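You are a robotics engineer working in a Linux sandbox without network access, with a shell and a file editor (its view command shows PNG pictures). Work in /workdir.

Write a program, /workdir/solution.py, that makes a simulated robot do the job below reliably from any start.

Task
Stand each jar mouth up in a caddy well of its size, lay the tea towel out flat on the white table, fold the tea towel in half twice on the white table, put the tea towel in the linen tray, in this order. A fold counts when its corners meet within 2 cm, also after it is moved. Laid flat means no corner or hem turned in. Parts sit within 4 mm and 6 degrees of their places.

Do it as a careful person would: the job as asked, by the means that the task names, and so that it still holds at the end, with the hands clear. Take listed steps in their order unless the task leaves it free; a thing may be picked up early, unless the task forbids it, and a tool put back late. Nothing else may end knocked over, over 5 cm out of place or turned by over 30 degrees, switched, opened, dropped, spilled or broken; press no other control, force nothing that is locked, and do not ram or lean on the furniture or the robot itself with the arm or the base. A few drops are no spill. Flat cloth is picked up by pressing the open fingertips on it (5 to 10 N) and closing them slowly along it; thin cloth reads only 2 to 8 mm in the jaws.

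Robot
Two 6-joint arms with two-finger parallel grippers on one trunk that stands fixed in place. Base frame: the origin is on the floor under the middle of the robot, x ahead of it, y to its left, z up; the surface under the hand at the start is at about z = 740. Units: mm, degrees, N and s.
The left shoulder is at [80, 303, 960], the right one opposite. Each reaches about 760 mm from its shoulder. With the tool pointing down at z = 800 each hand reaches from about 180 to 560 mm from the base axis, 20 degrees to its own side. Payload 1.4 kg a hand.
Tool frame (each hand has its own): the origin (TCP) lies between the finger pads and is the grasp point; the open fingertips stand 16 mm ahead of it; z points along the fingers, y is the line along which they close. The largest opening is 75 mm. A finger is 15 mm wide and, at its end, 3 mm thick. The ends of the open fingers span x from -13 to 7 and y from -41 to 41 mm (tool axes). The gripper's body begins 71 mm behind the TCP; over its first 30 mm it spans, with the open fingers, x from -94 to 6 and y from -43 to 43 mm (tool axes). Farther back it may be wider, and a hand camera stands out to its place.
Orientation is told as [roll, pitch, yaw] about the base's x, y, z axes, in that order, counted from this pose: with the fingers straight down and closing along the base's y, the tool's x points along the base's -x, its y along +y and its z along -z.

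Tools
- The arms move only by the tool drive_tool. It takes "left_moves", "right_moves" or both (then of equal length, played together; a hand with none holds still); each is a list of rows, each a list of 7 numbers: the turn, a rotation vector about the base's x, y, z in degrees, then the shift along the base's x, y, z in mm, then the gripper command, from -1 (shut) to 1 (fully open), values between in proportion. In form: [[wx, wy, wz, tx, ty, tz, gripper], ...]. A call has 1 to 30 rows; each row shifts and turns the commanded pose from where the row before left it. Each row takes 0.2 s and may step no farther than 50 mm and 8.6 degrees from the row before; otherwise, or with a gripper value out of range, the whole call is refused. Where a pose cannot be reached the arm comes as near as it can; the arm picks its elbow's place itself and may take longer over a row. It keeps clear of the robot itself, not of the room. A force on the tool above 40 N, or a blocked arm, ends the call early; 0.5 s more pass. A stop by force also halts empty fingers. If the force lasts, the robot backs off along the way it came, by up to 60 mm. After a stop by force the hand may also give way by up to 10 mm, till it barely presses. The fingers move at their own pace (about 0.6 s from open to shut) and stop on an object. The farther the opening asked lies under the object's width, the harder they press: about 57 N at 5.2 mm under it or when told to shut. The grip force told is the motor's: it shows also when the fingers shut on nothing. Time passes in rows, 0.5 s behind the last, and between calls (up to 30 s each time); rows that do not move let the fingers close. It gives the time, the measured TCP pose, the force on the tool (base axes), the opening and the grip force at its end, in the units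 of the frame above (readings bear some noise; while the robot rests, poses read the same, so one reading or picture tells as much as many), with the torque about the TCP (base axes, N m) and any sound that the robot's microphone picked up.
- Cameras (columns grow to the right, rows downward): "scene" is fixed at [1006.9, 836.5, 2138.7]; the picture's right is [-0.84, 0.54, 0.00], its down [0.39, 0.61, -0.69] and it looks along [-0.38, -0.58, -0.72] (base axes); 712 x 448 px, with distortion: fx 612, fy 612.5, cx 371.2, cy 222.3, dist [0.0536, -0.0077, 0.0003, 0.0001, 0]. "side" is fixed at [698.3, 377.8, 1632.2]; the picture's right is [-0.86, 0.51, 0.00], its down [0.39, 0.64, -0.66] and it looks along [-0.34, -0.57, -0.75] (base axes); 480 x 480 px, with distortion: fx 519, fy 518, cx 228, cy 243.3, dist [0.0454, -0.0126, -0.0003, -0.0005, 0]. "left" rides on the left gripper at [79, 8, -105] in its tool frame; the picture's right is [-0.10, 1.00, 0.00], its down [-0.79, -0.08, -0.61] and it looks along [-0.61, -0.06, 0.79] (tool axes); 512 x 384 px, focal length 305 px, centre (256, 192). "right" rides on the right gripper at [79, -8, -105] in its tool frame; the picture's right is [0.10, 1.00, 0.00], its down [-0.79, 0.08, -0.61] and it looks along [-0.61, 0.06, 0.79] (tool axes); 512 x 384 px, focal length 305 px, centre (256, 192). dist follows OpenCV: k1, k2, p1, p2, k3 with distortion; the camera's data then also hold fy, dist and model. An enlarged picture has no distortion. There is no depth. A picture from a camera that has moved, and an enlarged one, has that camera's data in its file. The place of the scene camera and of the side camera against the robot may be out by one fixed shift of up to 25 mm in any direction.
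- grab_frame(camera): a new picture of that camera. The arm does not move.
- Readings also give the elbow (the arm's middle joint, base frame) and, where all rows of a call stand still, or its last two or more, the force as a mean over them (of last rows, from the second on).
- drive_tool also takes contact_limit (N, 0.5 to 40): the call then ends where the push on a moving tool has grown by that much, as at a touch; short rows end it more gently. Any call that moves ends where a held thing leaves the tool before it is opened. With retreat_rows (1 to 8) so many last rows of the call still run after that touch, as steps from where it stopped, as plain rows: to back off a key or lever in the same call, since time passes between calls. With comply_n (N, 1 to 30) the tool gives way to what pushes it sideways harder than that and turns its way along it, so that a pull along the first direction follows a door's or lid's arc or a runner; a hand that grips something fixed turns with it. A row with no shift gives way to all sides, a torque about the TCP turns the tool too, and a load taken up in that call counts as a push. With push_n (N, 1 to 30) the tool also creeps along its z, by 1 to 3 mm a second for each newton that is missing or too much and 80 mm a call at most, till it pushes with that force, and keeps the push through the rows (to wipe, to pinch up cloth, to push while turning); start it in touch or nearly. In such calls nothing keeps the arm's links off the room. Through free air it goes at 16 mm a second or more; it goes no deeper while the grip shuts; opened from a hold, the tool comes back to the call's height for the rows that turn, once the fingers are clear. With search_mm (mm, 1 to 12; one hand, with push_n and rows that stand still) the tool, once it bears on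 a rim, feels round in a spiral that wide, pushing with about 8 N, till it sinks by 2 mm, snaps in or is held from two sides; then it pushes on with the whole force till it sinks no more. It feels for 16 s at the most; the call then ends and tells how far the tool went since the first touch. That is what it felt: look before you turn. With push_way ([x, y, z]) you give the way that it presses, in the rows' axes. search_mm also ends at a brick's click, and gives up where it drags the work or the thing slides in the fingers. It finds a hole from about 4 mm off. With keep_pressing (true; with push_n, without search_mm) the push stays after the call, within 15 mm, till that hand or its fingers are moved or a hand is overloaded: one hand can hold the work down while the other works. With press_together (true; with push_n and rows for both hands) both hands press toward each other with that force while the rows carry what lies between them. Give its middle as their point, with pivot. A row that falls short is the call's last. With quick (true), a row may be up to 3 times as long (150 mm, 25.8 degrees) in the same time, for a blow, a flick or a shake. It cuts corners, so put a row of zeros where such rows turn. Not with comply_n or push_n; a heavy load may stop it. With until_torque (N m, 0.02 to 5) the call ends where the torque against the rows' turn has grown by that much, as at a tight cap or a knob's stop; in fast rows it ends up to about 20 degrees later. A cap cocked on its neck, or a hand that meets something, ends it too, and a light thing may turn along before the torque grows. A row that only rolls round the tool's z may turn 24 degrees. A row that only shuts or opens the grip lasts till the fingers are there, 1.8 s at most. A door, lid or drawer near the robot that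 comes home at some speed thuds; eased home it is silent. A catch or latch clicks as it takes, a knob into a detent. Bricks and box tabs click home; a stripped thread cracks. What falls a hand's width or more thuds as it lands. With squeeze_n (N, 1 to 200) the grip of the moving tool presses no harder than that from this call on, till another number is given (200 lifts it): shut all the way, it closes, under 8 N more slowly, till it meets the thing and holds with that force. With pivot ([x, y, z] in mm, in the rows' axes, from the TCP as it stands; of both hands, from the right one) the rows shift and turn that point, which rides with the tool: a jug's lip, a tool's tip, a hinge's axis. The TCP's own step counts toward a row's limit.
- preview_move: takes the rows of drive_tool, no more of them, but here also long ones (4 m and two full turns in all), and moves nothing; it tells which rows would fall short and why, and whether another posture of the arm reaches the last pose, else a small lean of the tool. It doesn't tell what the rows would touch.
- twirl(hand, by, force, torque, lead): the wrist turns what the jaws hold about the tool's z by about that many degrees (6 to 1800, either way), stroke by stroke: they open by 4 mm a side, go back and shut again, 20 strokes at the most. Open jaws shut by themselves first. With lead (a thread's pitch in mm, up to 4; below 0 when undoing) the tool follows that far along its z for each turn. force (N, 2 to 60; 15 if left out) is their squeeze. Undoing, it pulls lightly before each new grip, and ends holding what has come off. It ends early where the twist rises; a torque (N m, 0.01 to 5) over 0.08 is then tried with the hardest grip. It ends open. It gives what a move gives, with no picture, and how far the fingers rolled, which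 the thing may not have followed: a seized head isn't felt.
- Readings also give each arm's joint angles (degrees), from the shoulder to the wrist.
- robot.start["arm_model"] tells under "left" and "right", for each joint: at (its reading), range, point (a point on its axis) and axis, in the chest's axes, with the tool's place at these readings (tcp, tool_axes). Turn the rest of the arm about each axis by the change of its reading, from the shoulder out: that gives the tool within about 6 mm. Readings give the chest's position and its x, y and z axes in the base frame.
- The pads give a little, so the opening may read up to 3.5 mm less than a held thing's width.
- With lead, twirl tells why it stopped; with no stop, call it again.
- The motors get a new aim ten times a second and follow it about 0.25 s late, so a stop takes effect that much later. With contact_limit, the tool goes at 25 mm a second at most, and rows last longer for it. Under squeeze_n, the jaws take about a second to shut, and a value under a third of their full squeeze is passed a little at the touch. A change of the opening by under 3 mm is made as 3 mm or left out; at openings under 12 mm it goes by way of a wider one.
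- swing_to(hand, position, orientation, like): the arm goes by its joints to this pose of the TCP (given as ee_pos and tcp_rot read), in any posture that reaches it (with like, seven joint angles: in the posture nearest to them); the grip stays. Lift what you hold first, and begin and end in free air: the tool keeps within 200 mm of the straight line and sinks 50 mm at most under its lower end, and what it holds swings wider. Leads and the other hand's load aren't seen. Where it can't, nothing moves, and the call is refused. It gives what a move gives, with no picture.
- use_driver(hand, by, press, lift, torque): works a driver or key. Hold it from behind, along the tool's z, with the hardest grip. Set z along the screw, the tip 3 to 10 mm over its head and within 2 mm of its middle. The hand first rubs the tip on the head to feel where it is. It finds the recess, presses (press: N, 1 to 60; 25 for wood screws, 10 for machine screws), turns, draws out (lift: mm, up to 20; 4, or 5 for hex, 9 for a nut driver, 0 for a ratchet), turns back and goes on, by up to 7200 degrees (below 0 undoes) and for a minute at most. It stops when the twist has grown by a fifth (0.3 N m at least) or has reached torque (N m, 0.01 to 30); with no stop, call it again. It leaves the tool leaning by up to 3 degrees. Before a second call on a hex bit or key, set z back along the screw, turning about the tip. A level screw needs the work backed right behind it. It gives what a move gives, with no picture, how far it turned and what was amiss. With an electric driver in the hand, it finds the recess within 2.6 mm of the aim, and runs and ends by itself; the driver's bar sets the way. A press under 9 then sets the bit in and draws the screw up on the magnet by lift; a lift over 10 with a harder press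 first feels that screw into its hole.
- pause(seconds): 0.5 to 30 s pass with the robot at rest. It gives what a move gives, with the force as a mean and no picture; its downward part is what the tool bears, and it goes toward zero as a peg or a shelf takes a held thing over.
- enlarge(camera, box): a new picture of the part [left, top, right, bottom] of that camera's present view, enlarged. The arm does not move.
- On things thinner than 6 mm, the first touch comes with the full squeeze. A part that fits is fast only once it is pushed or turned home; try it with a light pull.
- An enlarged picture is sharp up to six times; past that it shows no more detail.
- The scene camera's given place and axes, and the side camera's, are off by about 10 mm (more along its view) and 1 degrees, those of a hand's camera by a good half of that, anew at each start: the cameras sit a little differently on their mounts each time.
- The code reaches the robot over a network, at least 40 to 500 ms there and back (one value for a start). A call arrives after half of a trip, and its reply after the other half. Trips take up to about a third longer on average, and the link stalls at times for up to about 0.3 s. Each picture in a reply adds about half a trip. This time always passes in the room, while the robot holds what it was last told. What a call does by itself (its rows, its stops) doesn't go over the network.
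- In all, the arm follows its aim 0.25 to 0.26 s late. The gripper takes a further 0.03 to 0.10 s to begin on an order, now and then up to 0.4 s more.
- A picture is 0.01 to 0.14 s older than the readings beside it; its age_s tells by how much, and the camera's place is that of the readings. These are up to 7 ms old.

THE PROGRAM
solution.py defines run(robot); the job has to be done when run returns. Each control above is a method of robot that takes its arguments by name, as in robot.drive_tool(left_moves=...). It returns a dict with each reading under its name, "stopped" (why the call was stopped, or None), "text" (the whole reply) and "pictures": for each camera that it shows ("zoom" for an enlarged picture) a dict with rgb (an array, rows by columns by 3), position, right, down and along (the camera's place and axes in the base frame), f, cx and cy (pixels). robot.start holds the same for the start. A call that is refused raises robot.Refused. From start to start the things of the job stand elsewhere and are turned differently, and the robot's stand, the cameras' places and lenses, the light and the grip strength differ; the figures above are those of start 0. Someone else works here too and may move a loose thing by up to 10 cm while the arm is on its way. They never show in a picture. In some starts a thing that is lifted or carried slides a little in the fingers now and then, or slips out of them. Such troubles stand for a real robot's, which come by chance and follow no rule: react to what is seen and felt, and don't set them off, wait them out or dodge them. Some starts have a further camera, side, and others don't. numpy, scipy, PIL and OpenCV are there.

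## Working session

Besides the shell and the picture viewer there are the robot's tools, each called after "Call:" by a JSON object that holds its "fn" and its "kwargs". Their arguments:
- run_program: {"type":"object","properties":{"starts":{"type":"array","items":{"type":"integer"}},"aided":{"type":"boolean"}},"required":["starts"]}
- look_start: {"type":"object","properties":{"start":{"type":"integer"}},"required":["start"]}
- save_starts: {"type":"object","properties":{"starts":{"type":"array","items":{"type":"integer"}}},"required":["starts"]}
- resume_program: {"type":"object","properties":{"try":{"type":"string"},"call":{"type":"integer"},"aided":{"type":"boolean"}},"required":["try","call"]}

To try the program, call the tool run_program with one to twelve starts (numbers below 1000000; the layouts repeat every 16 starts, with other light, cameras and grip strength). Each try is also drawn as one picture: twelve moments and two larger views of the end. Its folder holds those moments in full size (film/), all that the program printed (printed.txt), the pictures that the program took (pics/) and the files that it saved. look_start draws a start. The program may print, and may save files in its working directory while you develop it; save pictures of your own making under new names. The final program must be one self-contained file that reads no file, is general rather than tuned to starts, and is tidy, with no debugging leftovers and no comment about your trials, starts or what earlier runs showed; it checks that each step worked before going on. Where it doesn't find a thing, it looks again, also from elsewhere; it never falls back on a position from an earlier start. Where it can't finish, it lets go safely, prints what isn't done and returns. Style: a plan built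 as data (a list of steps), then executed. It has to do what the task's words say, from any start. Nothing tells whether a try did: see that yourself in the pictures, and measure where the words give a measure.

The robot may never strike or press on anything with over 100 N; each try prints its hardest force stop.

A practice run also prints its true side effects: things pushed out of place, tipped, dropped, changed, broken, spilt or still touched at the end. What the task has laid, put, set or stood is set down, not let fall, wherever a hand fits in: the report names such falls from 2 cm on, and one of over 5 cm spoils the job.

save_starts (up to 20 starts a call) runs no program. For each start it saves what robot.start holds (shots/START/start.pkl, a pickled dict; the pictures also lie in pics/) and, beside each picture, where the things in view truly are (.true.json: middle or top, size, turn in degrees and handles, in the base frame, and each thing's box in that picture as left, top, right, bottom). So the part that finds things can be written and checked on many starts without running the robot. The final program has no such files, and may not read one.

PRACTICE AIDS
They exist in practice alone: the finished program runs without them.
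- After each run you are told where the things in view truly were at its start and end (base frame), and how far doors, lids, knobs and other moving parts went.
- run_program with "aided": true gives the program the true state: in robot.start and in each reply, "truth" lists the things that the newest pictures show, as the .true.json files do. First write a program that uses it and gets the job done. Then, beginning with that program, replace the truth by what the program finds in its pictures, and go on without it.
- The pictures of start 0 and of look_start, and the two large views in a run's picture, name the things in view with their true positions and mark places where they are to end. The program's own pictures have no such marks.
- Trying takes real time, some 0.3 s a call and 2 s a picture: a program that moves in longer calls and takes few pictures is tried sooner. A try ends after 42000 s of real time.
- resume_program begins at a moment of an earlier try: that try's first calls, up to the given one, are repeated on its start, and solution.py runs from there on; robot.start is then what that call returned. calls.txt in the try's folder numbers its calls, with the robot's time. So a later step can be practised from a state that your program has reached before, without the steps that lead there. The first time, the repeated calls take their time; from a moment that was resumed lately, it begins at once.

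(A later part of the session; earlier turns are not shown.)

```bash
cd /workdir; cat > /tmp/e.py <<'EOF'
import sys; sys.path.insert(0,'/workdir/dev'); from ed import *
sub('55_survey.py',("def locate_jars(station, views, least_score=0.37):","def locate_jars(station, views, least_score=0.24):"))
sub('/workdir/dev/t35.py',("except AssertionError as e","except (AssertionError,IndexError) as e"))
EOF
python3 /tmp/e.py; python3 build.py x_full.py; grep -n "locate_jars" src/*.py
(python3 dev/t35.py $(cd runs; ls -d 009_* | grep -v 'start[56]$') & timeout 500 python3 dev/fake.py 2; wait) 2>&1 | tail -20;  cat /tmp/fake_start2/out.txt | dev/c.sh | cut -c1-220 | grep -A22 "lay the tea" | head -30
```

```text
2821 lines
src/55_survey.py:115:def locate_jars(station, views, least_score=0.24):
src/55_survey.py:157:        locate_jars(station, views, least_score)
src/55_survey.py:169:    locate_jars(station, views)
009_start0 14s 4 ['s0.48', 's0.47', 'l0.43', 'l0.42', 's0.16', 'l0.15', 'l0.13', 's0.12']
009_start1 14s 4 ['s0.4', 's0.36', 'l0.33', 'l0.31', 's0.15', 's0.15', 'l0.15', 's0.1']
009_start10 16s 4 ['s0.46', 'l0.42', 's0.4', 'l0.38', 's0.2', 'l0.19', 's0.16', 'l0.16']
009_start11 11s 4 ['l0.41', 's0.37', 's0.37', 'l0.36', 's0.18', 's0.16', 'l0.14', 's0.13']
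009_start15 14s 4 ['s0.43', 's0.43', 'l0.41', 'l0.33', 's0.2', 's0.16', 'l0.15', 'l0.13']
009_start2 15s 4 ['s0.5', 's0.47', 'l0.42', 'l0.35', 's0.19', 's0.17', 's0.17', 'l0.15']
009_start3 13s 4 ['l0.43', 's0.42', 'l0.39', 's0.36', 'l0.2', 'l0.17', 's0.15', 's0.14']
009_start4 13s 4 ['l0.37', 'l0.36', 's0.35', 's0.35', 's0.16', 's0.14', 's0.14', 'l0.13']
009_start8 15s 4 ['l0.41', 's0.39', 'l0.39', 's0.38', 's0.17', 'l0.16', 's0.14', 's0.12']
009_start9 15s 4 ['s0.42', 's0.42', 'l0.38', 'l0.37', 'l0.18', 'l0.14', 's0.07', 's0.05']
[180 243s] STEP lay the tea towel out flat
[186 254s] see_towel t186 area 0.95 seen 1.00 rag 5 sides [381 300 380 301] true [168 188 105 99 95 268] [ 1 20 58 1] err [197 121 212 99] 0.24
[186 254s] STEP fold the tea towel in half
[186 254s] best_haul c8.2 gap23 l [625 -15]>[462 217] r [358 -44]>[256 45] [CREASE_PINCH]
[190 268s] has_moved False 949 0
[191 268s] has_moved False 1140 0
[193 274s] follow [l [-20.2 10.7 -30.7] -0.5 r [-12.2 -9.7 -11.1] 0.0]
[195 282s] follow [l [-34.8 19.8 -55.3] -0.5 r [-12.5 -9.9 -11.7] 0.0]
[197 285s] follow [l [-34.9 19.8 -55.3] -0.5]
[199 288s] follow [l [-34.9 19.8 -55.3] -0.5]
[200 291s] send [l 2 0.1 r 2 0.1]
[202 291s] pinch c8.2 gap23 l [625 -15]>[462 217] r [358 -44]>[256 45] [2 0.1 [-24 15 -59] 2 0.1 [ -3 -2 -15]]
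[206 306s] carry [2 [0 0 0] 2 [-0 0 -0]] [[510 12 741] [430 -134 760] [466 -50 798] [590 80 741]]
[210 311s] release [[510 12 741] [430 -134 760] [466 -50 798] [590 80 741]] 0.24
[216 320s] see_towel t216 area 0.95 seen 1.00 rag 7 sides [387 302 377 300] true [168 188 105 99 95 268] [ 1 20 58 1] err [197 126 217 100] 0.24
[216 320s] best_haul c8.0 gap26 l [625 -13]>[462 218] r [358 -47]>[256 45] [CREASE_PINCH]
[220 333s] has_moved False 930 0
[221 333s] has_moved False 1164 0
[223 340s] follow [l [-20.2 10.6 -30.5] -0.5 r [-12.4 -9.8 -11. ] 0.0]
[225 347s] follow [l [-34.8 19.7 -55.1] -0.5 r [-12.6 -9.9 -11.6] 0.0]
[227 350s] follow [l [-34.8 19.7 -55.1] -0.5]
[229 354s] follow [l [-34.8 19.7 -55.1] -0.5]
[230 356s] send [l 2 0.1 r 2 0.1]
--
[310 512s] STEP lay the tea towel out flat
[310 512s] STEP fold the tea towel in half
[310 512s] best_haul c7.9 gap26 l [625 -13]>[461 217] r [359 -47]>[256 45] [CREASE_PINCH]
[313 521s] has_moved False 895 0
[314 521s] has_moved False 1044 0
[316 528s] follow [l [-20.2 10.6 -30.5] -0.5 r [-12.4 -9.8 -11.1] 0.0]
```

```bash
cd /workdir
df -h /workdir | tail -1; du -sh runs
```

```text
/dev/vda        252G  4.1G   78G   6% /
2.6G	runs
```

Call:
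{"fn": "run_program", "kwargs": {"starts": [0,2,4,5,6,7,9,11,12,15], "aided": true}}

```text
start 0: the program ran to its end; ended at 960 s after 425 calls; force stops 0; side effects: wj towel is still touched; picture: runs/019_start0/film.png
truly, at the start (base frame, mm): jar caddy middle [533.0, -22.0, 757.0], turned -138.0 degrees; small washed jar middle [554.0, -207.0, 773.0], turned -109.0 degrees; small washed jar middle [418.0, -56.0, 773.0], turned -148.0 degrees; large washed jar middle [567.0, -358.0, 787.0], turned -147.0 degrees; large washed jar middle [333.0, -165.0, 787.0], turned -139.0 degrees; tea towel middle [337.0, -373.0, 763.0], its own corners [[355.0, -356.0, 741.0], [214.0, -416.0, 763.0], [297.0, -378.0, 802.0], [461.0, -342.0, 741.0]], 23% lying open; linen tray middle [26.0, -528.0, 752.0], turned -135.0 degrees
truly, at the end (base frame, mm): jar caddy middle [543.0, 3.0, 757.0], turned -127.0 degrees; small washed jar middle [456.0, 69.0, 783.0], turned -69.0 degrees; small washed jar middle [505.0, 32.0, 783.0], turned -126.0 degrees; large washed jar middle [625.0, -58.0, 797.0], turned -103.0 degrees; large washed jar middle [562.0, -10.0, 797.0], turned -111.0 degrees; tea towel middle [558.0, -168.0, 843.0], its own corners [[565.0, -79.0, 786.0], [489.0, -315.0, 757.0], [443.0, -176.0, 741.0], [573.0, -130.0, 1046.0]], 24% lying open; white table top [323.0, -373.0, 740.0], turned 45.0 degrees

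start 2: the program ran to its end; ended at 998 s after 390 calls; force stops 0; side effects: none; picture: runs/019_start2/film.png
truly, at the start (base frame, mm): jar caddy middle [388.0, 342.0, 757.0], turned 92.0 degrees; small washed jar middle [615.0, 170.0, 773.0], turned -111.0 degrees; small washed jar middle [284.0, 156.0, 773.0], turned 18.0 degrees; large washed jar middle [714.0, 223.0, 787.0], turned -6.0 degrees; large washed jar middle [373.0, 167.0, 787.0], turned 144.0 degrees; tea towel middle [504.0, -32.0, 761.0], its own corners [[509.0, 8.0, 741.0], [428.0, -138.0, 760.0], [465.0, -54.0, 798.0], [590.0, 75.0, 741.0]], 24% lying open; white table top [492.0, -35.0, 740.0], turned 90.0 degrees; tray top [392.0, -355.0, 744.0], turned -90.0 degrees; linen tray middle [392.0, -355.0, 752.0], turned -90.0 degrees
truly, at the end (base frame, mm): jar caddy middle [387.0, 341.0, 757.0], turned 93.0 degrees; small washed jar middle [496.0, 347.0, 783.0], turned -91.0 degrees; small washed jar middle [434.0, 344.0, 783.0], turned 91.0 degrees; large washed jar middle [365.0, 340.0, 797.0], turned 41.0 degrees; large washed jar middle [287.0, 336.0, 797.0], turned 167.0 degrees; tea towel middle [472.0, 43.0, 743.0], its own corners [[360.0, 255.0, 743.0], [301.0, -118.0, 743.0], [602.0, -139.0, 751.0], [628.0, 204.0, 751.0]], 92% lying open; white table top [492.0, -35.0, 740.0], turned 90.0 degrees; tray top [392.0, -355.0, 744.0], turned -90.0 degrees

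start 4: the program ran to its end; ended at 954 s after 444 calls; force stops 0; side effects: none; picture: runs/019_start4/film.png
truly, at the start (base frame, mm): jar caddy middle [452.0, 300.0, 757.0], turned -90.0 degrees; small washed jar middle [565.0, 141.0, 773.0], turned -70.0 degrees; small washed jar middle [347.0, 211.0, 773.0], turned -120.0 degrees; large washed jar middle [668.0, 85.0, 787.0], turned -152.0 degrees; large washed jar middle [395.0, 97.0, 787.0], turned 73.0 degrees; tea towel middle [509.0, -115.0, 758.0], its own corners [[502.0, -95.0, 743.0], [425.0, -222.0, 767.0], [550.0, -180.0, 765.0], [556.0, 28.0, 741.0]], 27% lying open; white table top [542.0, -85.0, 740.0], turned 90.0 degrees; tray top [442.0, -405.0, 744.0], turned -90.0 degrees
truly, at the end (base frame, mm): jar caddy middle [451.0, 300.0, 757.0], turned -88.0 degrees; small washed jar middle [403.0, 299.0, 783.0], turned -51.0 degrees; small washed jar middle [341.0, 296.0, 783.0], turned -26.0 degrees; large washed jar middle [473.0, 300.0, 797.0], turned -153.0 degrees; large washed jar middle [552.0, 303.0, 797.0], turned 106.0 degrees; tea towel middle [472.0, 24.0, 752.0], its own corners [[496.0, -149.0, 765.0], [361.0, 175.0, 744.0], [472.0, 190.0, 741.0], [546.0, -132.0, 741.0]], 41% lying open; white table top [542.0, -85.0, 740.0], turned 90.0 degrees; tray top [441.0, -414.0, 744.0], turned -89.0 degrees

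start 5: the program ran to its end; ended at 572 s after 264 calls; force stops 0; side effects: none; picture: runs/019_start5/film.png
truly, at the start (base frame, mm): jar caddy middle [436.0, 262.0, 757.0], turned -91.0 degrees; small washed jar middle [424.0, 127.0, 773.0], turned -80.0 degrees; small washed jar middle [323.0, 125.0, 773.0], turned -49.0 degrees; large washed jar middle [650.0, 43.0, 787.0], turned -61.0 degrees; large washed jar middle [344.0, 44.0, 787.0], turned -17.0 degrees; tea towel middle [447.0, -171.0, 760.0], its own corners [[466.0, -151.0, 741.0], [368.0, -294.0, 755.0], [400.0, -192.0, 792.0], [543.0, -88.0, 741.0]], 24% lying open; white table top [492.0, -135.0, 740.0], turned 90.0 degrees; tray top [392.0, -455.0, 744.0], turned -90.0 degrees; linen tray middle [392.0, -455.0, 752.0], turned -90.0 degrees
truly, at the end (base frame, mm): jar caddy middle [434.0, 267.0, 757.0], turned -92.0 degrees; small washed jar middle [323.0, 269.0, 783.0], turned -86.0 degrees; small washed jar middle [386.0, 268.0, 783.0], turned -15.0 degrees; large washed jar middle [536.0, 265.0, 797.0], turned -75.0 degrees; large washed jar middle [457.0, 266.0, 797.0], turned 18.0 degrees; tea towel middle [432.0, 37.0, 742.0], its own corners [[239.0, -119.0, 747.0], [628.0, -106.0, 743.0], [599.0, 194.0, 741.0], [241.0, 191.0, 750.0]], 94% lying open; white table top [492.0, -135.0, 740.0], turned 90.0 degrees; tray top [392.0, -455.0, 744.0], turned -90.0 degrees; linen tray middle [392.0, -455.0, 752.0], turned -90.0 degrees

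start 6: the program ran to its end; ended at 876 s after 385 calls; force stops 0; side effects: none; picture: runs/019_start6/film.png
truly, at the start (base frame, mm): jar caddy middle [455.0, 346.0, 757.0], turned 117.0 degrees; small washed jar middle [626.0, 186.0, 773.0], turned -54.0 degrees; small washed jar middle [253.0, 321.0, 773.0], turned -150.0 degrees; large washed jar middle [604.0, 61.0, 787.0], turned -59.0 degrees; large washed jar middle [440.0, 172.0, 787.0], turned -38.0 degrees; tea towel middle [485.0, -101.0, 760.0], its own corners [[476.0, -88.0, 741.0], [487.0, -232.0, 765.0], [465.0, -139.0, 780.0], [490.0, 55.0, 741.0]], 24% lying open; white table top [492.0, -85.0, 740.0], turned 90.0 degrees; tray top [392.0, -405.0, 744.0], turned -90.0 degrees; linen tray middle [392.0, -405.0, 752.0], turned -90.0 degrees
truly, at the end (base frame, mm): jar caddy middle [419.0, 447.0, 757.0], turned 80.0 degrees; small washed jar middle [528.0, 426.0, 783.0], turned -54.0 degrees; small washed jar middle [467.0, 437.0, 783.0], turned 71.0 degrees; large washed jar middle [319.0, 464.0, 797.0], turned 45.0 degrees; large washed jar middle [395.0, 451.0, 797.0], turned -10.0 degrees; tea towel middle [384.0, -68.0, 742.0], its own corners [[217.0, 121.0, 741.0], [245.0, -261.0, 752.0], [539.0, -260.0, 741.0], [500.0, 91.0, 741.0]], 97% lying open; white table top [492.0, -85.0, 740.0], turned 90.0 degrees; tray top [392.0, -405.0, 744.0], turned -90.0 degrees; linen tray middle [392.0, -405.0, 752.0], turned -90.0 degrees; pipe lamp leaflet middle [487.0, -300.0, 543.0], turned -90.0 degrees

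start 7: the program ran to its end; ended at 744 s after 301 calls; force stops 0; side effects: none; picture: runs/019_start7/film.png
truly, at the start (base frame, mm): jar caddy middle [360.0, 380.0, 757.0], turned -68.0 degrees; small washed jar middle [442.0, 229.0, 773.0], turned 63.0 degrees; small washed jar middle [265.0, 150.0, 773.0], turned -115.0 degrees; large washed jar middle [555.0, 117.0, 787.0], turned -155.0 degrees; large washed jar middle [334.0, 50.0, 787.0], turned 82.0 degrees; tea towel middle [494.0, -107.0, 763.0], its own corners [[516.0, -93.0, 741.0], [402.0, -201.0, 763.0], [466.0, -108.0, 798.0], [593.0, -44.0, 741.0]], 23% lying open; white table top [492.0, -85.0, 740.0], turned 90.0 degrees; tray top [392.0, -405.0, 744.0], turned -90.0 degrees; linen tray middle [392.0, -405.0, 752.0], turned -90.0 degrees
truly, at the end (base frame, mm): jar caddy middle [357.0, 386.0, 757.0], turned -69.0 degrees; small washed jar middle [313.0, 368.0, 783.0], turned 122.0 degrees; small washed jar middle [255.0, 346.0, 783.0], turned -40.0 degrees; large washed jar middle [378.0, 394.0, 797.0], turned -117.0 degrees; large washed jar middle [451.0, 422.0, 797.0], turned 141.0 degrees; tea towel middle [419.0, -40.0, 741.0], its own corners [[235.0, 121.0, 742.0], [295.0, -248.0, 741.0], [599.0, -211.0, 741.0], [543.0, 177.0, 741.0]], 99% lying open; white table top [492.0, -85.0, 740.0], turned 90.0 degrees; tray top [392.0, -405.0, 744.0], turned -90.0 degrees; linen tray middle [392.0, -405.0, 752.0], turned -90.0 degrees

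start 9: the program ran to its end; ended at 953 s after 463 calls; force stops 0; side effects: none; picture: runs/019_start9/film.png
truly, at the start (base frame, mm): jar caddy middle [341.0, 380.0, 757.0], turned -100.0 degrees; small washed jar middle [348.0, 146.0, 773.0], turned -1.0 degrees; small washed jar middle [639.0, 257.0, 773.0], turned -112.0 degrees; large washed jar middle [497.0, 218.0, 787.0], turned 13.0 degrees; large washed jar middle [301.0, 229.0, 787.0], turned -15.0 degrees; tea towel middle [419.0, -26.0, 761.0], its own corners [[428.0, -3.0, 743.0], [353.0, -140.0, 756.0], [407.0, -29.0, 787.0], [479.0, 79.0, 741.0]], 23% lying open; white table top [442.0, -35.0, 740.0], turned 90.0 degrees; tray top [342.0, -355.0, 744.0], turned -90.0 degrees; linen tray middle [342.0, -355.0, 752.0], turned -90.0 degrees
truly, at the end (base frame, mm): jar caddy middle [338.0, 382.0, 757.0], turned -100.0 degrees; small washed jar middle [230.0, 401.0, 783.0], turned 98.0 degrees; small washed jar middle [291.0, 390.0, 783.0], turned -77.0 degrees; large washed jar middle [361.0, 377.0, 797.0], turned -42.0 degrees; large washed jar middle [437.0, 364.0, 797.0], turned 49.0 degrees; tea towel middle [353.0, -373.0, 758.0], its own corners [[283.0, -480.0, 765.0], [367.0, -496.0, 704.0], [311.0, -468.0, 767.0], [327.0, -282.0, 747.0]], 31% lying open; white table top [442.0, -35.0, 740.0], turned 90.0 degrees; tray top [342.0, -355.0, 744.0], turned -90.0 degrees; linen tray middle [342.0, -355.0, 752.0], turned -90.0 degrees

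start 11: the program ran to its end; ended at 1018 s after 456 calls; force stops 0; side effects: wj tray was pushed out of place; picture: runs/019_start11/film.png
truly, at the start (base frame, mm): jar caddy middle [423.0, 720.0, 757.0], turned -101.0 degrees; small washed jar middle [590.0, 592.0, 773.0], turned 44.0 degrees; small washed jar middle [389.0, 367.0, 773.0], turned 124.0 degrees; large washed jar middle [483.0, 574.0, 787.0], turned -19.0 degrees; large washed jar middle [337.0, 562.0, 787.0], turned -5.0 degrees; tea towel middle [476.0, 243.0, 761.0], its own corners [[476.0, 262.0, 741.0], [484.0, 99.0, 770.0], [439.0, 230.0, 796.0], [493.0, 400.0, 742.0]], 25% lying open; white table top [542.0, 265.0, 740.0], turned 90.0 degrees; tray top [442.0, -55.0, 744.0], turned -90.0 degrees; linen tray middle [442.0, -55.0, 752.0], turned -90.0 degrees
truly, at the end (base frame, mm): jar caddy middle [415.0, 748.0, 757.0], turned -104.0 degrees; small washed jar middle [309.0, 775.0, 783.0], turned 73.0 degrees; small washed jar middle [369.0, 760.0, 783.0], turned 113.0 degrees; large washed jar middle [437.0, 742.0, 797.0], turned -34.0 degrees; large washed jar middle [513.0, 723.0, 797.0], turned -35.0 degrees; tea towel middle [468.0, 372.0, 754.0], its own corners [[390.0, 334.0, 741.0], [400.0, 237.0, 741.0], [436.0, 269.0, 741.0], [472.0, 557.0, 747.0]], 30% lying open; white table top [542.0, 265.0, 740.0], turned 90.0 degrees; tray top [562.0, -10.0, 744.0], turned -91.0 degrees

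start 12: the program ran to its end; ended at 855 s after 389 calls; force stops 0; side effects: none; picture: runs/019_start12/film.png
truly, at the start (base frame, mm): jar caddy middle [451.0, 399.0, 757.0], turned 128.0 degrees; small washed jar middle [354.0, 231.0, 773.0], turned -57.0 degrees; small washed jar middle [248.0, 309.0, 773.0], turned -132.0 degrees; large washed jar middle [596.0, 129.0, 787.0], turned 176.0 degrees; large washed jar middle [217.0, 225.0, 787.0], turned -168.0 degrees; tea towel middle [383.0, -74.0, 760.0], its own corners [[394.0, -41.0, 741.0], [314.0, -182.0, 764.0], [353.0, -101.0, 794.0], [453.0, 28.0, 741.0]], 23% lying open; white table top [442.0, -35.0, 740.0], turned 90.0 degrees; linen tray middle [342.0, -355.0, 752.0], turned -90.0 degrees
truly, at the end (base frame, mm): jar caddy middle [446.0, 398.0, 757.0], turned 130.0 degrees; small washed jar middle [529.0, 469.0, 783.0], turned 16.0 degrees; small washed jar middle [483.0, 429.0, 783.0], turned -93.0 degrees; large washed jar middle [428.0, 384.0, 797.0], turned -152.0 degrees; large washed jar middle [369.0, 333.0, 797.0], turned -166.0 degrees; tea towel middle [552.0, 21.0, 747.0], its own corners [[668.0, 140.0, 752.0], [660.0, 142.0, 741.0], [461.0, 82.0, 741.0], [651.0, -152.0, 741.0]], 51% lying open; white table top [442.0, -35.0, 740.0], turned 90.0 degrees; tray top [342.0, -355.0, 744.0], turned -90.0 degrees; linen tray middle [342.0, -355.0, 752.0], turned -90.0 degrees

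start 15: the program ran to its end; ended at 941 s after 435 calls; force stops 0; side effects: none; picture: runs/019_start15/film.png
truly, at the start (base frame, mm): jar caddy middle [320.0, 333.0, 757.0], turned 52.0 degrees; small washed jar middle [307.0, 114.0, 773.0], turned -156.0 degrees; small washed jar middle [216.0, 122.0, 773.0], turned 5.0 degrees; large washed jar middle [560.0, 179.0, 787.0], turned 70.0 degrees; large washed jar middle [233.0, 26.0, 787.0], turned 142.0 degrees; tea towel middle [350.0, -144.0, 759.0], its own corners [[339.0, -132.0, 744.0], [276.0, -260.0, 759.0], [318.0, -159.0, 792.0], [438.0, -34.0, 741.0]], 26% lying open; white table top [392.0, -135.0, 740.0], turned 90.0 degrees; tray top [292.0, -455.0, 744.0], turned -90.0 degrees; linen tray middle [292.0, -455.0, 752.0], turned -90.0 degrees
truly, at the end (base frame, mm): jar caddy middle [319.0, 333.0, 757.0], turned 52.0 degrees; small washed jar middle [356.0, 303.0, 783.0], turned -139.0 degrees; small washed jar middle [404.0, 264.0, 783.0], turned -62.0 degrees; large washed jar middle [300.0, 347.0, 797.0], turned 23.0 degrees; large washed jar middle [241.0, 395.0, 797.0], turned -165.0 degrees; tea towel middle [402.0, -143.0, 741.0], its own corners [[592.0, 15.0, 741.0], [518.0, -364.0, 747.0], [219.0, -304.0, 741.0], [284.0, 78.0, 743.0]], 99% lying open; white table top [392.0, -135.0, 740.0], turned 90.0 degrees; tray top [292.0, -455.0, 744.0], turned -90.0 degrees; linen tray middle [292.0, -455.0, 752.0], turned -90.0 degrees
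```

```bash
cd /workdir; for s in 7 15 9; do echo == $s; cat runs/019_start$s/out.txt | dev/c.sh | sed -n '/STEP lay/,$p' | grep -E "see_towel|best_haul|STEP|TROUBLE|has_moved|Not done|END|Error|line" | cut -c1-200; done
```

```text
== 7
[156 283s] STEP lay the tea towel out flat
[162 291s] see_towel t162 area 0.20 seen 1.00 rag 61 sides [130 273 130 273] true [158 153 91 118 77 248] [ 1 23 58 1] err [131 59 112 67] 0.23
[162 291s] best_haul c2.4 gap65 r [ 455 -182]>[ 614 -189] l [568 -5]>[614 243] [TIP_PINCH]
[167 313s] has_moved False 35 294
[193 364s] see_towel t193 area 0.63 seen 1.00 rag 187 sides [391 298 391 298] true [386 236 246 218 178 420] [1 8 1 3] err [ 6 7 177 70] 0.67
[193 364s] best_haul c4.3 gap156 l [403 58]>[263 114] r [ 647 -149]>[ 324 -231] [CORNER_PINCH]
[218 424s] see_towel t218 area 0.99 seen 1.00 rag 11 sides [381 309 389 314] true [373 392 313 306 492 492] [2 1 1 1] err [ 4 11 2 4] 0.99
[218 424s] STEP fold the tea towel in half
[218 424s] best_haul c20.5 gap25 r [558 -4]>[554 8] l [285 -61]>[275 8] [CREASE_PINCH]
[220 463s] run TROUBLE the left arm has no clear way
[229 476s] see_towel t229 area 1.00 seen 1.00 rag 14 sides [378 310 394 312] true [373 392 313 306 492 492] [2 1 1 1] err [10 12 3 5] 0.99
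[229 476s] best_haul c20.1 gap25 r [559 -3]>[554 9] l [287 -63]>[275 9] [CREASE_PINCH]
[231 504s] run TROUBLE the left arm has no clear way
[240 517s] see_towel t240 area 0.99 seen 1.00 rag 11 sides [378 309 390 313] true [373 392 313 306 492 492] [2 1 1 1] err [5 7 2 5] 0.99
[240 517s] best_haul c21.6 gap26 l [559 -3]>[531 231] r [286 -58]>[257 183] [CREASE_PINCH]
[242 544s] run TROUBLE the right arm has no clear way
[251 557s] see_towel t251 area 0.99 seen 1.00 rag 8 sides [381 310 388 312] true [373 392 313 306 492 492] [2 1 1 1] err [ 6 11 3 5] 0.99
[251 557s] best_haul c20.1 gap25 r [559 -6]>[554 8] l [286 -61]>[275 8] [CREASE_PINCH]
[253 587s] run TROUBLE the left arm has no clear way
[263 604s] see_towel t263 area 0.99 seen 1.00 rag 11 sides [379 308 389 315] true [373 392 313 306 492 492] [2 1 1 1] err [ 6 10 1 5] 0.99
[263 604s] STEP FAILED the corners of the fold do not meet
[266 617s] STEP lay the tea towel out flat
[266 617s] STEP fold the tea towel in half
[266 617s] best_haul c20.5 gap25 r [559 -5]>[554 8] l [285 -61]>[275 8] [CREASE_PINCH]
[267 642s] run TROUBLE the left arm has no clear way
[276 656s] see_towel t276 area 0.98 seen 1.00 rag 13 sides [380 307 393 305] true [373 392 313 306 492 492] [2 1 1 1] err [13 11 2 4] 0.99
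[276 656s] best_haul c15.4 gap24 r [291 -60]>[399 -65] l [559 -4]>[608 110] [CREASE_PINCH]
[280 685s] has_moved True 548 0
[280 685s] run TROUBLE the tea towel has been moved
[290 700s] see_towel t290 area 0.99 seen 1.00 rag 10 sides [384 307 389 311] true [373 392 313 306 492 492] [2 1 1 1] err [ 5 10 1 5] 0.99
[290 700s] best_haul c18.7 gap24 r [558 -5]>[553 9] l [286 -58]>[276 9] [CREASE_PINCH]
[292 730s] run TROUBLE the left arm has no clear way
[301 743s] see_towel t301 area 1.00 seen 1.00 rag 8 sides [381 310 388 312] true [373 392 313 306 492 492] [2 1 1 1] err [ 9 14 2 6] 0.99
[301 743s] END maxrss 346
== 15
[211 389s] STEP lay the tea towel out flat
[217 397s] see_towel t217 area 0.22 seen 1.00 rag 45 sides [162 263 120 220] true [143 180 139 114 58 278] [ 4 19 52 1] err [71 61 50 44] 0.26
[217 397s] best_haul c3.4 gap57 r [ 320 -218]>[ 615 -290] l [406 -28]>[615 142] [TIP_PINCH]
[246 468s] see_towel t246 area 0.57 seen 1.00 rag 41 sides [150 297 421 264] true [301 225 266 193 114 329] [ 4 40 1 1] err [ 69 67 70 102] 0.57
[246 468s] best_haul c7.0 gap55 l [545 73]>[231 121] r [413 -74]>[ 231 -151] [CORNER_PINCH]
[251 488s] has_moved False 95 506
[274 533s] see_towel t274 area 0.97 seen 1.00 rag 53 sides [388 301 393 309] true [384 337 251 314 499 407] [11 1 1 1] err [ 4 12 3 88] 0.97
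[274 533s] best_haul c5.5 gap107 r [ 574 -132]>[ 633 -151] l [593 113]>[633 121] [CORNER_PINCH]
[299 595s] see_towel t299 area 0.99 seen 1.00 rag 13 sides [304 393 311 387] true [385 388 314 304 492 497] [ 9 1 11 1] err [7 4 5 4] 1.0
[299 595s] STEP fold the tea towel in half
[299 595s] best_haul c0.7 gap88 r [ 474 -159]>[ 520 -155] l [459 114]>[472 115] [CREASE_PINCH]
[303 619s] has_moved False 48 0
[304 619s] has_moved False 164 0
[324 650s] see_towel t324 area 0.51 seen 1.00 rag 10 sides [313 200 315 194] true [18 10 315 314 312 317] [7 1 1 1] err [ 4 21 12 2] 0.51
[324 650s] STEP fold the tea towel in half again
[324 650s] best_haul c3.8 gap28 l [481 -23]>[407 120] r [348 -47]>[274 97] [EDGE_PINCH]
[328 670s] has_moved False 23 19
[336 681s] send TROUBLE a move fell short: left hand out of reach approached as far as the arm can
[336 681s] pinch TROUBLE a move fell short: left hand out of reach approached as far as the arm can
[336 681s] run TROUBLE a move fell short: left hand out of reach approached as far as the arm can
[347 701s] see_towel t347 area 0.49 seen 1.00 rag 11 sides [296 186 325 197] true [18 10 308 309 306 312] [8 1 1 1] err [15 18 11 1] 0.51
[347 701s] best_haul c3.9 gap25 l [483 -22]>[404 119] r [355 -40]>[277 96] [EDGE_PINCH]
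[351 724s] has_moved False 27 82
[370 757s] see_towel t370 area 0.34 seen 1.00 rag 45 sides [256 206 199 182] true [196 175 72 213 214 233] [ 6 12 1 3] err [24 48 64 49] 0.37
[370 757s] STEP FAILED the corners of the fold do not meet
[376 776s] STEP lay the tea towel out flat
[376 776s] best_haul c3.4 gap78 r [445 -46]>[ 615 -290] l [290 109]>[615 142] [PEELING_PINCH]
[404 839s] see_towel t404 area 0.59 seen 1.00 rag 189 sides [313 362 313 362] true [347 293 138 311 155 418] [ 9 9 1 13] err [163 25 9 60] 0.55
[404 839s] best_haul c21.8 gap61 l [ 433 -117]>[ 228 -269] r [ 633 -254]>[ 497 -317] [CORNER_PINCH]
[409 860s] has_moved False 22 0
[431 905s] see_towel t431 area 0.98 seen 1.00 rag 15 sides [309 381 308 386] true [386 387 314 305 490 500] [1 7 1 3] err [10 6 9 2] 0.99
[431 905s] STEP fold the tea towel in half
[431 905s] best_haul None
[431 905s] STEP FAILED the tea towel is out of reach
[435 941s] STEP lay the tea towel out flat
[435 941s] STEP fold the tea towel in half
[435 941s] END maxrss 347
== 9
[225 387s] STEP lay the tea towel out flat
[231 399s] see_towel t231 area 0.17 seen 1.00 rag 35 sides [ 83 186 129 298] true [156 137 96 127 55 253] [ 3 16 47 1] err [ 91 1 104 47] 0.23
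[231 399s] best_haul c2.2 gap54 r [ 384 -115]>[ 563 -199] l [450 73]>[638 227] [TIP_PINCH]
[261 474s] see_towel t261 area 0.57 seen 1.00 rag 142 sides [311 311 311 311] true [313 176 271 225 131 341] [ 1 29 2 1] err [ 3 23 131 85] 0.6
[261 474s] best_haul c6.8 gap55 l [394 34]>[259 135] r [ 511 -129]>[ 259 -137] [CORNER_PINCH]
[265 496s] has_moved False 31 449
[288 540s] see_towel t288 area 0.74 seen 1.00 rag 23 sides [237 322 356 304] true [304 311 296 195 437 336] [11 1 8 1] err [ 9 102 35 23] 0.77
[288 540s] best_haul c7.4 gap53 l [517 120]>[518 260] r [269 113]>[245 260] [CORNER_PINCH]
[315 603s] see_towel t315 area 0.97 seen 1.00 rag 9 sides [393 308 365 307] true [387 363 312 311 481 494] [1 1 1 1] err [6 7 8 6] 0.98
[315 603s] STEP fold the tea towel in half
[315 603s] best_haul c12.5 gap19 r [258 78]>[363 -80] l [533 104]>[602 56] [CREASE_PINCH]
[319 626s] has_moved True 346 0
[319 626s] run TROUBLE the tea towel has been moved
[330 645s] see_towel t330 area 0.97 seen 1.00 rag 12 sides [389 311 365 308] true [387 363 312 311 481 494] [1 1 1 1] err [7 8 5 4] 0.98
[330 645s] best_haul c10.2 gap22 r [256 75]>[362 -80] l [531 107]>[602 57] [CREASE_PINCH]
[334 671s] has_moved False 115 0
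[356 711s] see_towel t356 area 0.46 seen 1.00 rag 27 sides [188 324 177 307] true [65 16 310 304 299 312] [1 1 5 1] err [ 8 58 14 2] 0.5
[356 711s] STEP fold the tea towel in half again
[356 711s] best_haul c2.5 gap39 r [480 5]>[487 -39] l [424 112]>[427 64] [EDGE_PINCH]
[382 766s] see_towel t382 area 0.27 seen 1.00 rag 31 sides [211 183 137 208] true [65 43 151 88 108 122] [1 1 1 1] err [17 75 90 62] 0.31
[382 766s] STEP put the tea towel in the linen tray
[387 779s] best_haul c3.8 gap999 r [471 22]>[ 328 -300] [EDGE_PINCH]
[408 831s] see_towel t408 area 0.23 seen 1.00 rag 39 sides [142 148 239 167] true [39 151 171 69 51 159] [ 1 23 25 15] err [67 64 21 65] 0.26
[412 842s] best_haul c2.1 gap999 r [ 350 -334]>[ 332 -297] [EDGE_PINCH]
[433 885s] see_towel t433 area 0.24 seen 1.00 rag 36 sides [182 186 228 133] true [109 147 189 72 56 189] [9 7 5 5] err [37 62 65 50] 0.28
[437 897s] best_haul c4.3 gap999 r [ 332 -316]>[ 332 -286] [EDGE_PINCH]
[459 945s] see_towel t459 area 0.29 seen 1.00 rag 28 sides [224 169 240 156] true [105 187 203 88 30 221] [ 25 -36 27 7] err [11 73 40 75] 0.31
[463 953s] END maxrss 328
```

```bash
cd /workdir; cat > dev/s.sh <<'EOF'
#!/bin/bash
# s.sh RUN starts... : short towel log
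r=$1; shift
for s in "$@"; do echo == $s; cat /workdir/runs/${r}_start$s/out.txt | /workdir/dev/c.sh | sed -n '/STEP lay/,$p' | grep -E "see_towel|best_haul|FAILED|run TROUBLE|has_moved True|Not done|Error|line" | sed 's/ [0-9]*s\]/]/; s/see_towel t[0-9]* //; s/seen 1.00 //; s/best_haul //; s/_PINCH//; s/ err \[[^]]*\]//; s/\[ /[/g; s/sides //; s/area //' | cut -c1-170; done
EOF
chmod +x dev/s.sh; dev/s.sh 019 0 2 4 5 6 11 12
```

```text
== 0
[279] 0.19 rag 38 [109 247 127 238] true [154 178 106 99 87 258] [1 23 62 1] 0.23
[279] None
[279] None
[279] None
[279] c3.5 gap999 r [254 -416]>[281 -481] [TIP]
[298] 0.38 rag 122 [209 359 209 359] true [370 69 84 238 132 300] [1 14 15 1] 0.41
[298] c5.1 gap72 r [295 -478]>[474 -548] l [381 -195]>[549 -122] [TIP]
[315] run TROUBLE a move fell short: stopped in row 26 left hand: the arm was blocked; the commanded pose is now the measured one
[325] 0.40 rag 123 [215 357 215 357] true [325 361 47 206 347 362] [10 4 2 1] 0.48
[325] c8.0 gap99 r [471 -469]>[474 -548] l [493 -175]>[549 -122] [PEELING]
[351] run TROUBLE a move fell short: stopped in row 29 left hand: the arm was blocked; the commanded pose is now the measured one
[361] 0.66 rag 28 [271 333 225 324] true [366 389 239 303 468 459] [12 22 2 1] 0.88
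[361] c10.4 gap38 r [482 -428]>[679 -190] l [546 -144]>[375 -15] [CORNER]
[386] run TROUBLE the fingers do not catch the towel
[396] 0.94 rag 14 [293 356 308 402] true [327 393 309 303 482 460] [8 22 2 1] 0.94
[396] c6.8 gap32 l [319 -253]>[248 -136] r [574 -335]>[381 -368] [CREASE]
[400] has_moved True 47 772
[400] run TROUBLE the tea towel has been moved
[410] 0.94 rag 18 [299 355 308 396] true [327 393 309 303 482 460] [8 22 2 1] 0.94
[410] STEP FAILED the corners of the fold do not meet
[412] c7.8 gap204 l [370 -99]>[229 -107] r [265 -411]>[229 -458] [CORNER]
 File "solution.py" line 2334 in advance
 File "solution.py" line 2679 in g
 File "solution.py" line 378 in follow
 File "solution.py" line 2679 in g
 File "solution.py" line 352 in send
 File "solution.py" line 2807 in action
 File "solution.py" line 2591 in spread
 File "solution.py" line 2797 in haul
 File "solution.py" line 2573 in haul
 File "solution.py" line 2679 in g
 File "solution.py" line 2372 in run
 File "solution.py" line 2679 in g
 File "solution.py" line 2359 in carry
 File "solution.py" line 2679 in g
 File "solution.py" line 2339 in advance
 File "solution.py" line 2681 in g
TypeError: film_hauls.<locals>.<lambda> takes 4 positional arguments but 5 were given
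 File "solution.py" line 2334 in advance
 File "solution.py" line 2679 in g
 File "solution.py" line 378 in follow
 File "solution.py" line 2679 in g
 File "solution.py" line 352 in send
 File "solution.py" line 2690 in run
 File "solution.py" line 2819 in experiment
 File "solution.py" line 2645 in run
 File "solution.py" line 2807 in action
 File "solution.py" line 2591 in spread
 File "solution.py" line 2797 in haul
 File "solution.py" line 2573 in haul
 File "solution.py" line 2679 in g
 File "solution.py" line 2372 in run
 File "solution.py" line 2679 in g
 File "solution.py" line 2359 in carry
 File "solution.py" line 2679 in g
 File "solution.py" line 2339 in advance
 File "solution.py" line 2681 in g
TypeError: film_hauls.<locals>.<lambda> takes 4 positional arguments but 5 were given
== 2
[172] 0.20 rag 32 [122 238 130 210] true [168 188 105 99 95 268] [1 20 58 1] 0.24
[172] c2.3 gap53 r [475 -97]>[613 -187] l [559 79]>[613 245] [TIP]
[201] 0.52 rag 169 [329 297 329 297] true [318 154 295 239 206 388] [2 1 1 1] 0.57
[201] c7.7 gap54 l [576 197]>[250 144] r [409 46]>[250 -128] [CORNER]
[228] 0.96 rag 16 [381 309 389 299] true [370 384 294 312 486 482] [12 1 1 1] 0.97
[228] c4.0 gap107 r [574 -124]>[652 -127] l [597 118]>[652 145] [CORNER]
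[253] 0.95 rag 19 [381 301 377 309] true [371 337 291 284 458 454] [12 1 11 1] 0.96
[253] c7.7 gap93 l [311 156]>[250 144] r [298 -87]>[250 -128] [CORNER]
[257] has_moved True 237 0
[257] run TROUBLE the tea towel has been moved
[267] 0.95 rag 20 [378 297 378 313] true [371 337 291 284 458 454] [12 1 11 1] 0.96
[267] c11.4 gap80 l [315 -109]>[261 156] r [631 -124]>[322 -189] [CORNER]
[293] 0.96 rag 28 [386 311 372 303] true [369 360 305 298 471 477] [12 1 10 1] 0.97
[293] c7.0 gap44 l [515 191]>[526 248] r [273 150]>[253 248] [CORNER]
[297] has_moved True 278 118
[325] 0.97 seen 0.99 rag 19 [310 373 302 392] true [374 364 302 302 464 490] [9 2 9 1] 0.97
[325] None
[325] c1.9 gap134 r [505 -70]>[613 -146] l [536 232]>[613 204] [CORNER]
[352] 0.98 rag 22 [307 380 311 392] true [383 355 306 302 470 486] [7 7 11 2] 0.98
[352] c8.9 gap43 l [601 203]>[526 248] r [357 208]>[253 248] [CORNER]
[356] has_moved True 874 1470
[356] run TROUBLE the tea towel has been moved
[366] 0.97 rag 22 [307 380 309 387] true [383 355 306 302 470 486] [7 7 11 2] 0.98
[366] c8.6 gap34 l [603 205]>[526 248] r [359 206]>[253 248] [CORNER]
[382] run TROUBLE a move fell short: stopped in row 5 left hand: the held thing left the tool; the commanded pose is now the measured one
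[387] STEP FAILED a move fell short: right hand out of reach approached as far as the arm can
== 4
[218] 0.21 rag 31 [131 223 163 192] true [150 209 134 131 100 283] [3 27 25 1] 0.27
[218] c2.5 gap50 r [474 -190]>[623 -240] l [549 -18]>[623 192] [TIP]
[247] 0.43 rag 33 [307 270 119 259] true [269 201 283 207 96 304] [8 40 1 1] 0.49
[247] c6.2 gap33 l [426 -59]>[285 -265] r [608 -157]>[558 -265] [CORNER]
[269] see_towel TROUBLE the left arm has no clear way
[269] STEP FAILED the left arm has no clear way
[273] c6.1 gap34 l [426 -59]>[285 -265] r [608 -157]>[558 -265] [PEELING]
[278] has_moved True 4922 0
[278] run TROUBLE the tea towel has been moved
[288] 0.58 rag 19 [289 232 232 323] true [284 191 309 255 345 381] [12 38 3 12] 0.61
[288] c11.4 gap93 l [346 -11]>[280 132] r [306 -246]>[280 -140] [CORNER]
[315] 1.01 rag 15 [394 306 390 316] true [388 392 307 315 498 501] [11 1 2 13] 1.0
[315] c0.9 gap48 r [436 -140]>[526 -103] l [451 138]>[526 175] [CREASE]
[342] 0.51 rag 13 [202 312 199 313] true [19 13 313 317 311 319] [8 2 1 13] 0.5
[342] c3.0 gap44 l [519 35]>[470 140] r [380 35]>[331 140] [EDGE]
[347] has_moved True 0 251
[367] 0.28 rag 39 [216 212 170 152] true [145 145 65 199 209 126] [8 1 1 1] 0.33
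[367] STEP put the tea towel in the linen tray
[371] c4.5 gap999 r [433 125]>[438 -466] [EDGE]
[392] 0.20 rag 17 [165 145 240 118] true [135 118 80 82 63 193] [7 2 26 5] 0.27
[396] c2.3 gap999 r [483 -419]>[430 -477] [EDGE]
[417] 0.19 rag 77 [151 243 151 243] true [181 180 107 82 106 244] [5 1 27 6] 0.25
[417] STEP FAILED the folds have come apart
[421] None
[421] None
[421] None
[421] c22.0 gap999 r [418 -282]>[399 166] [PEELING]
[444] 0.38 rag 31 [363 152 333 128] true [351 330 58 112 340 358] [25 4 1 1] 0.41
== 5
[168] 0.18 rag 39 [107 290 116 185] true [173 184 99 113 92 270] [1 15 52 1] 0.24
[168] c2.9 gap52 r [405 -260]>[618 -292] l [522 -100]>[618 140] [TIP]
[197] see_towel TROUBLE a move fell short: stopped in row 20 left hand: the arm was blocked; the commanded pose is now the measured one
[197] STEP FAILED a move fell short: stopped in row 20 left hand: the arm was blocked; the commanded pose is now the measured one
[202] c2.7 gap52 r [405 -260]>[618 -292] l [522 -100]>[618 140] [PEELING]
[205] has_moved True 1472 862
[205] run TROUBLE the tea towel has been moved
[215] 0.53 rag 160 [338 282 338 282] true [346 256 252 214 133 402] [1 2 1 18] 0.57
[215] c10.2 gap45 l [592 89]>[258 142] r [430 -34]>[258 -130] [CORNER]
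[242] 0.97 rag 32 [303 380 303 390] true [380 393 301 314 499 490] [9 2 1 9] 0.98
[242] c24.4 gap33 r [604 -95]>[696 -219] l [595 148]>[649 48] [CORNER]
[254] run TROUBLE a move fell short: stopped in row 10 left hand: the arm was blocked hand on something outside; the commanded pose is now the measured one
[262] see_towel TROUBLE a move fell short: right hand out of reach approached as far as the arm can
[262] STEP FAILED a move fell short: right hand out of reach approached as far as the arm can
Not done: lay the tea towel out flat; fold the tea towel in half; fold the tea towel in half again; put the tea towel in the linen tray a move fell short: right hand out 
== 6
[266] 0.20 rag 31 [169 210 133 173] true [146 199 143 96 65 288] [1 25 40 1] 0.24
[266] c2.1 gap50 r [502 -161]>[613 -110] l [478 28]>[613 322] [TIP]
[295] 0.40 rag 158 [270 307 270 307] true [239 280 299 214 34 394] [5 2 1 1] 0.43
[295] c6.3 gap44 l [604 249]>[513 326] r [464 74]>[244 278] [CORNER]
[325] 0.92 rag 43 [383 311 333 313] true [386 332 305 316 487 461] [12 4 1 5] 0.93
[325] c5.0 gap193 l [255 256]>[273 159] r [357 -43]>[273 -191] [CORNER]
[350] 1.01 rag 40 [386 316 397 314] true [378 356 274 312 500 437] [1 14 1 1] 0.99
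[350] c7.5 gap24 l [291 -189]>[259 -237] r [540 -192]>[532 -237] [CORNER]
[355] has_moved True 383 5
[355] run TROUBLE the tea towel has been moved
[358] STEP FAILED a move fell short: left hand out of reach approached as far as the arm can
[361] c7.5 gap24 l [291 -189]>[259 -237] r [540 -192]>[532 -237] [CORNER]
[366] has_moved True 399 5
[381] see_towel TROUBLE the left arm has no clear way
[381] STEP FAILED the left arm has no clear way
Not done: lay the tea towel out flat; fold the tea towel in half; fold the tea towel in half again; put the tea towel in the linen tray the left arm has no clear way.
== 11
[244] 0.22 rag 46 [191 110 327 153] true [165 186 139 140 73 302] [1 30 56 2] 0.25
[244] c4.8 gap92 r [492 129]>[623 79] l [480 349]>[623 512] [TIP]
[254] run TROUBLE a move fell short: stopped in row 6 right hand: the arm was blocked; the commanded pose is now the measured one
[264] 0.22 rag 30 [181 107 298 166] true [162 184 138 148 64 295] [1 15 40 1] 0.26
[264] c5.8 gap71 r [498 131]>[623 79] l [485 344]>[623 512] [PEELING]
[289] run TROUBLE a move fell short: stopped in row 14 right hand: the arm was blocked; the commanded pose is now the measured one
[294] STEP FAILED a move fell short: stopped in row 4 right hand: the arm was blocked hand on something outside; the commanded pose is now the measured one
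[298] c4.9 gap72 r [498 131]>[623 79] l [485 344]>[623 512] [TIP]
[302] has_moved True 1088 3446
[302] run TROUBLE the tea towel has been moved
[312] 0.64 rag 178 [365 309 365 309] true [360 287 314 230 141 451] [5 1 1 6] 0.66
[312] None
[312] None
[312] None
[312] None
[312] None
[312] c1.5 gap999 l [622 138]>[401 116] [TIP]
[332] 0.35 rag 34 [348 124 297 172] true [360 200 146 239 218 418] [1 1 3 15] 0.41
[332] c5.0 gap105 r [408 124]>[623 79] l [422 439]>[623 512] [PEELING]
[360] 0.47 rag 140 [387 240 387 240] true [372 275 285 222 152 422] [2 19 1 22] 0.52
[360] None
[360] None
[360] None
[360] None
[360] None
[360] c1.5 gap999 l [623 152]>[401 116] [TIP]
[380] 0.55 rag 120 [364 254 364 254] true [372 162 263 280 248 439] [2 13 1 1] 0.58
[380] c7.5 gap199 l [262 404]>[279 432] r [346 134]>[279 81] [CORNER]
[401] run TROUBLE a move fell short: stopped in row 2 right hand: the arm was blocked; the commanded pose is now the measured one
[411] 0.81 rag 23 [267 382 265 361] true [348 388 270 210 444 432] [1 14 1 1] 0.88
[411] c5.0 gap145 r [507 61]>[623 80] l [520 381]>[623 431] [CORNER]
[437] 0.23 rag 27 [102 250 153 201] true [211 195 268 204 73 295] [7 10 1 12] 0.31
[437] None
[437] None
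[437] None
[437] c2.7 gap999 l [605 415]>[504 506] [PEELING]
[456] 0.23 rag 35 [130 232 101 335] true [97 290 237 48 79 328] [1 1 1 7] 0.3
== 12
[174] 0.19 rag 32 [108 183 126 303] true [163 171 90 94 89 252] [1 24 54 1] 0.23
[174] c2.2 gap52 r [348 -155]>[597 -185] l [424 33]>[597 247] [TIP]
[205] 0.62 rag 184 [395 298 395 298] true [386 255 297 206 188 402] [3 12 1 1] 0.65
[205] c3.8 gap183 l [376 87]>[245 159] r [611 -147]>[306 -186] [CORNER]
[230] 0.93 rag 16 [394 288 388 289] true [382 390 314 272 469 499] [10 6 1 1] 0.94
[230] c1.9 gap180 r [547 -137]>[565 -186] l [515 184]>[626 159] [CORNER]
[255] 0.99 rag 13 [284 396 316 402] true [390 384 317 277 475 499] [6 4 1 1] 0.97
[255] c13.5 gap23 l [330 20]>[268 107] r [595 -17]>[360 -144] [CREASE]
[281] 0.47 rag 14 [307 187 313 182] true [10 42 316 277 279 314] [7 1 8 1] 0.5
[281] c4.2 gap29 r [340 -22]>[320 -51] l [454 22]>[435 -9] [EDGE]
[291] run TROUBLE a move fell short: stopped in row 5 left hand: the arm was blocked arm near the other arm; the commanded pose is now the measured one
[302] 0.42 rag 14 [276 162 314 183] true [14 40 305 276 273 310] [5 1 7 1] 0.46
[302] c6.0 gap23 r [347 -9]>[325 -105] l [452 17]>[428 -67] [EDGE]
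[307] has_moved True 3 886
[307] run TROUBLE the tea towel has been moved
[317] 0.43 rag 14 [272 173 305 193] true [14 40 305 276 273 310] [5 1 7 1] 0.46
[317] c4.6 gap28 r [338 -17]>[319 -45] l [452 21]>[432 -4] [EDGE]
[322] has_moved True 0 583
[329] run TROUBLE a move fell short: stopped in row 3 left hand: the arm was blocked arm near the other arm; the commanded pose is now the measured one
[339] 0.44 rag 18 [282 173 315 191] true [14 39 307 278 274 311] [6 1 7 1] 0.47
[339] c4.8 gap30 r [339 -12]>[320 -47] l [454 16]>[432 -7] [EDGE]
[351] run TROUBLE a move fell short: stopped in row 4 left hand: the arm was blocked arm near the other arm; the commanded pose is now the measured one
[361] 0.45 rag 21 [309 169 309 185] true [14 38 306 278 274 310] [6 1 7 1] 0.47
[361] STEP FAILED the corners of the fold do not meet
[363] c3.7 gap101 r [506 -98]>[637 -145] l [444 140]>[637 127] [CORNER]
[389] 0.48 rag 34 [200 312 212 268] true [13 301 292 207 215 294] [12 1 1 1] 0.51
```

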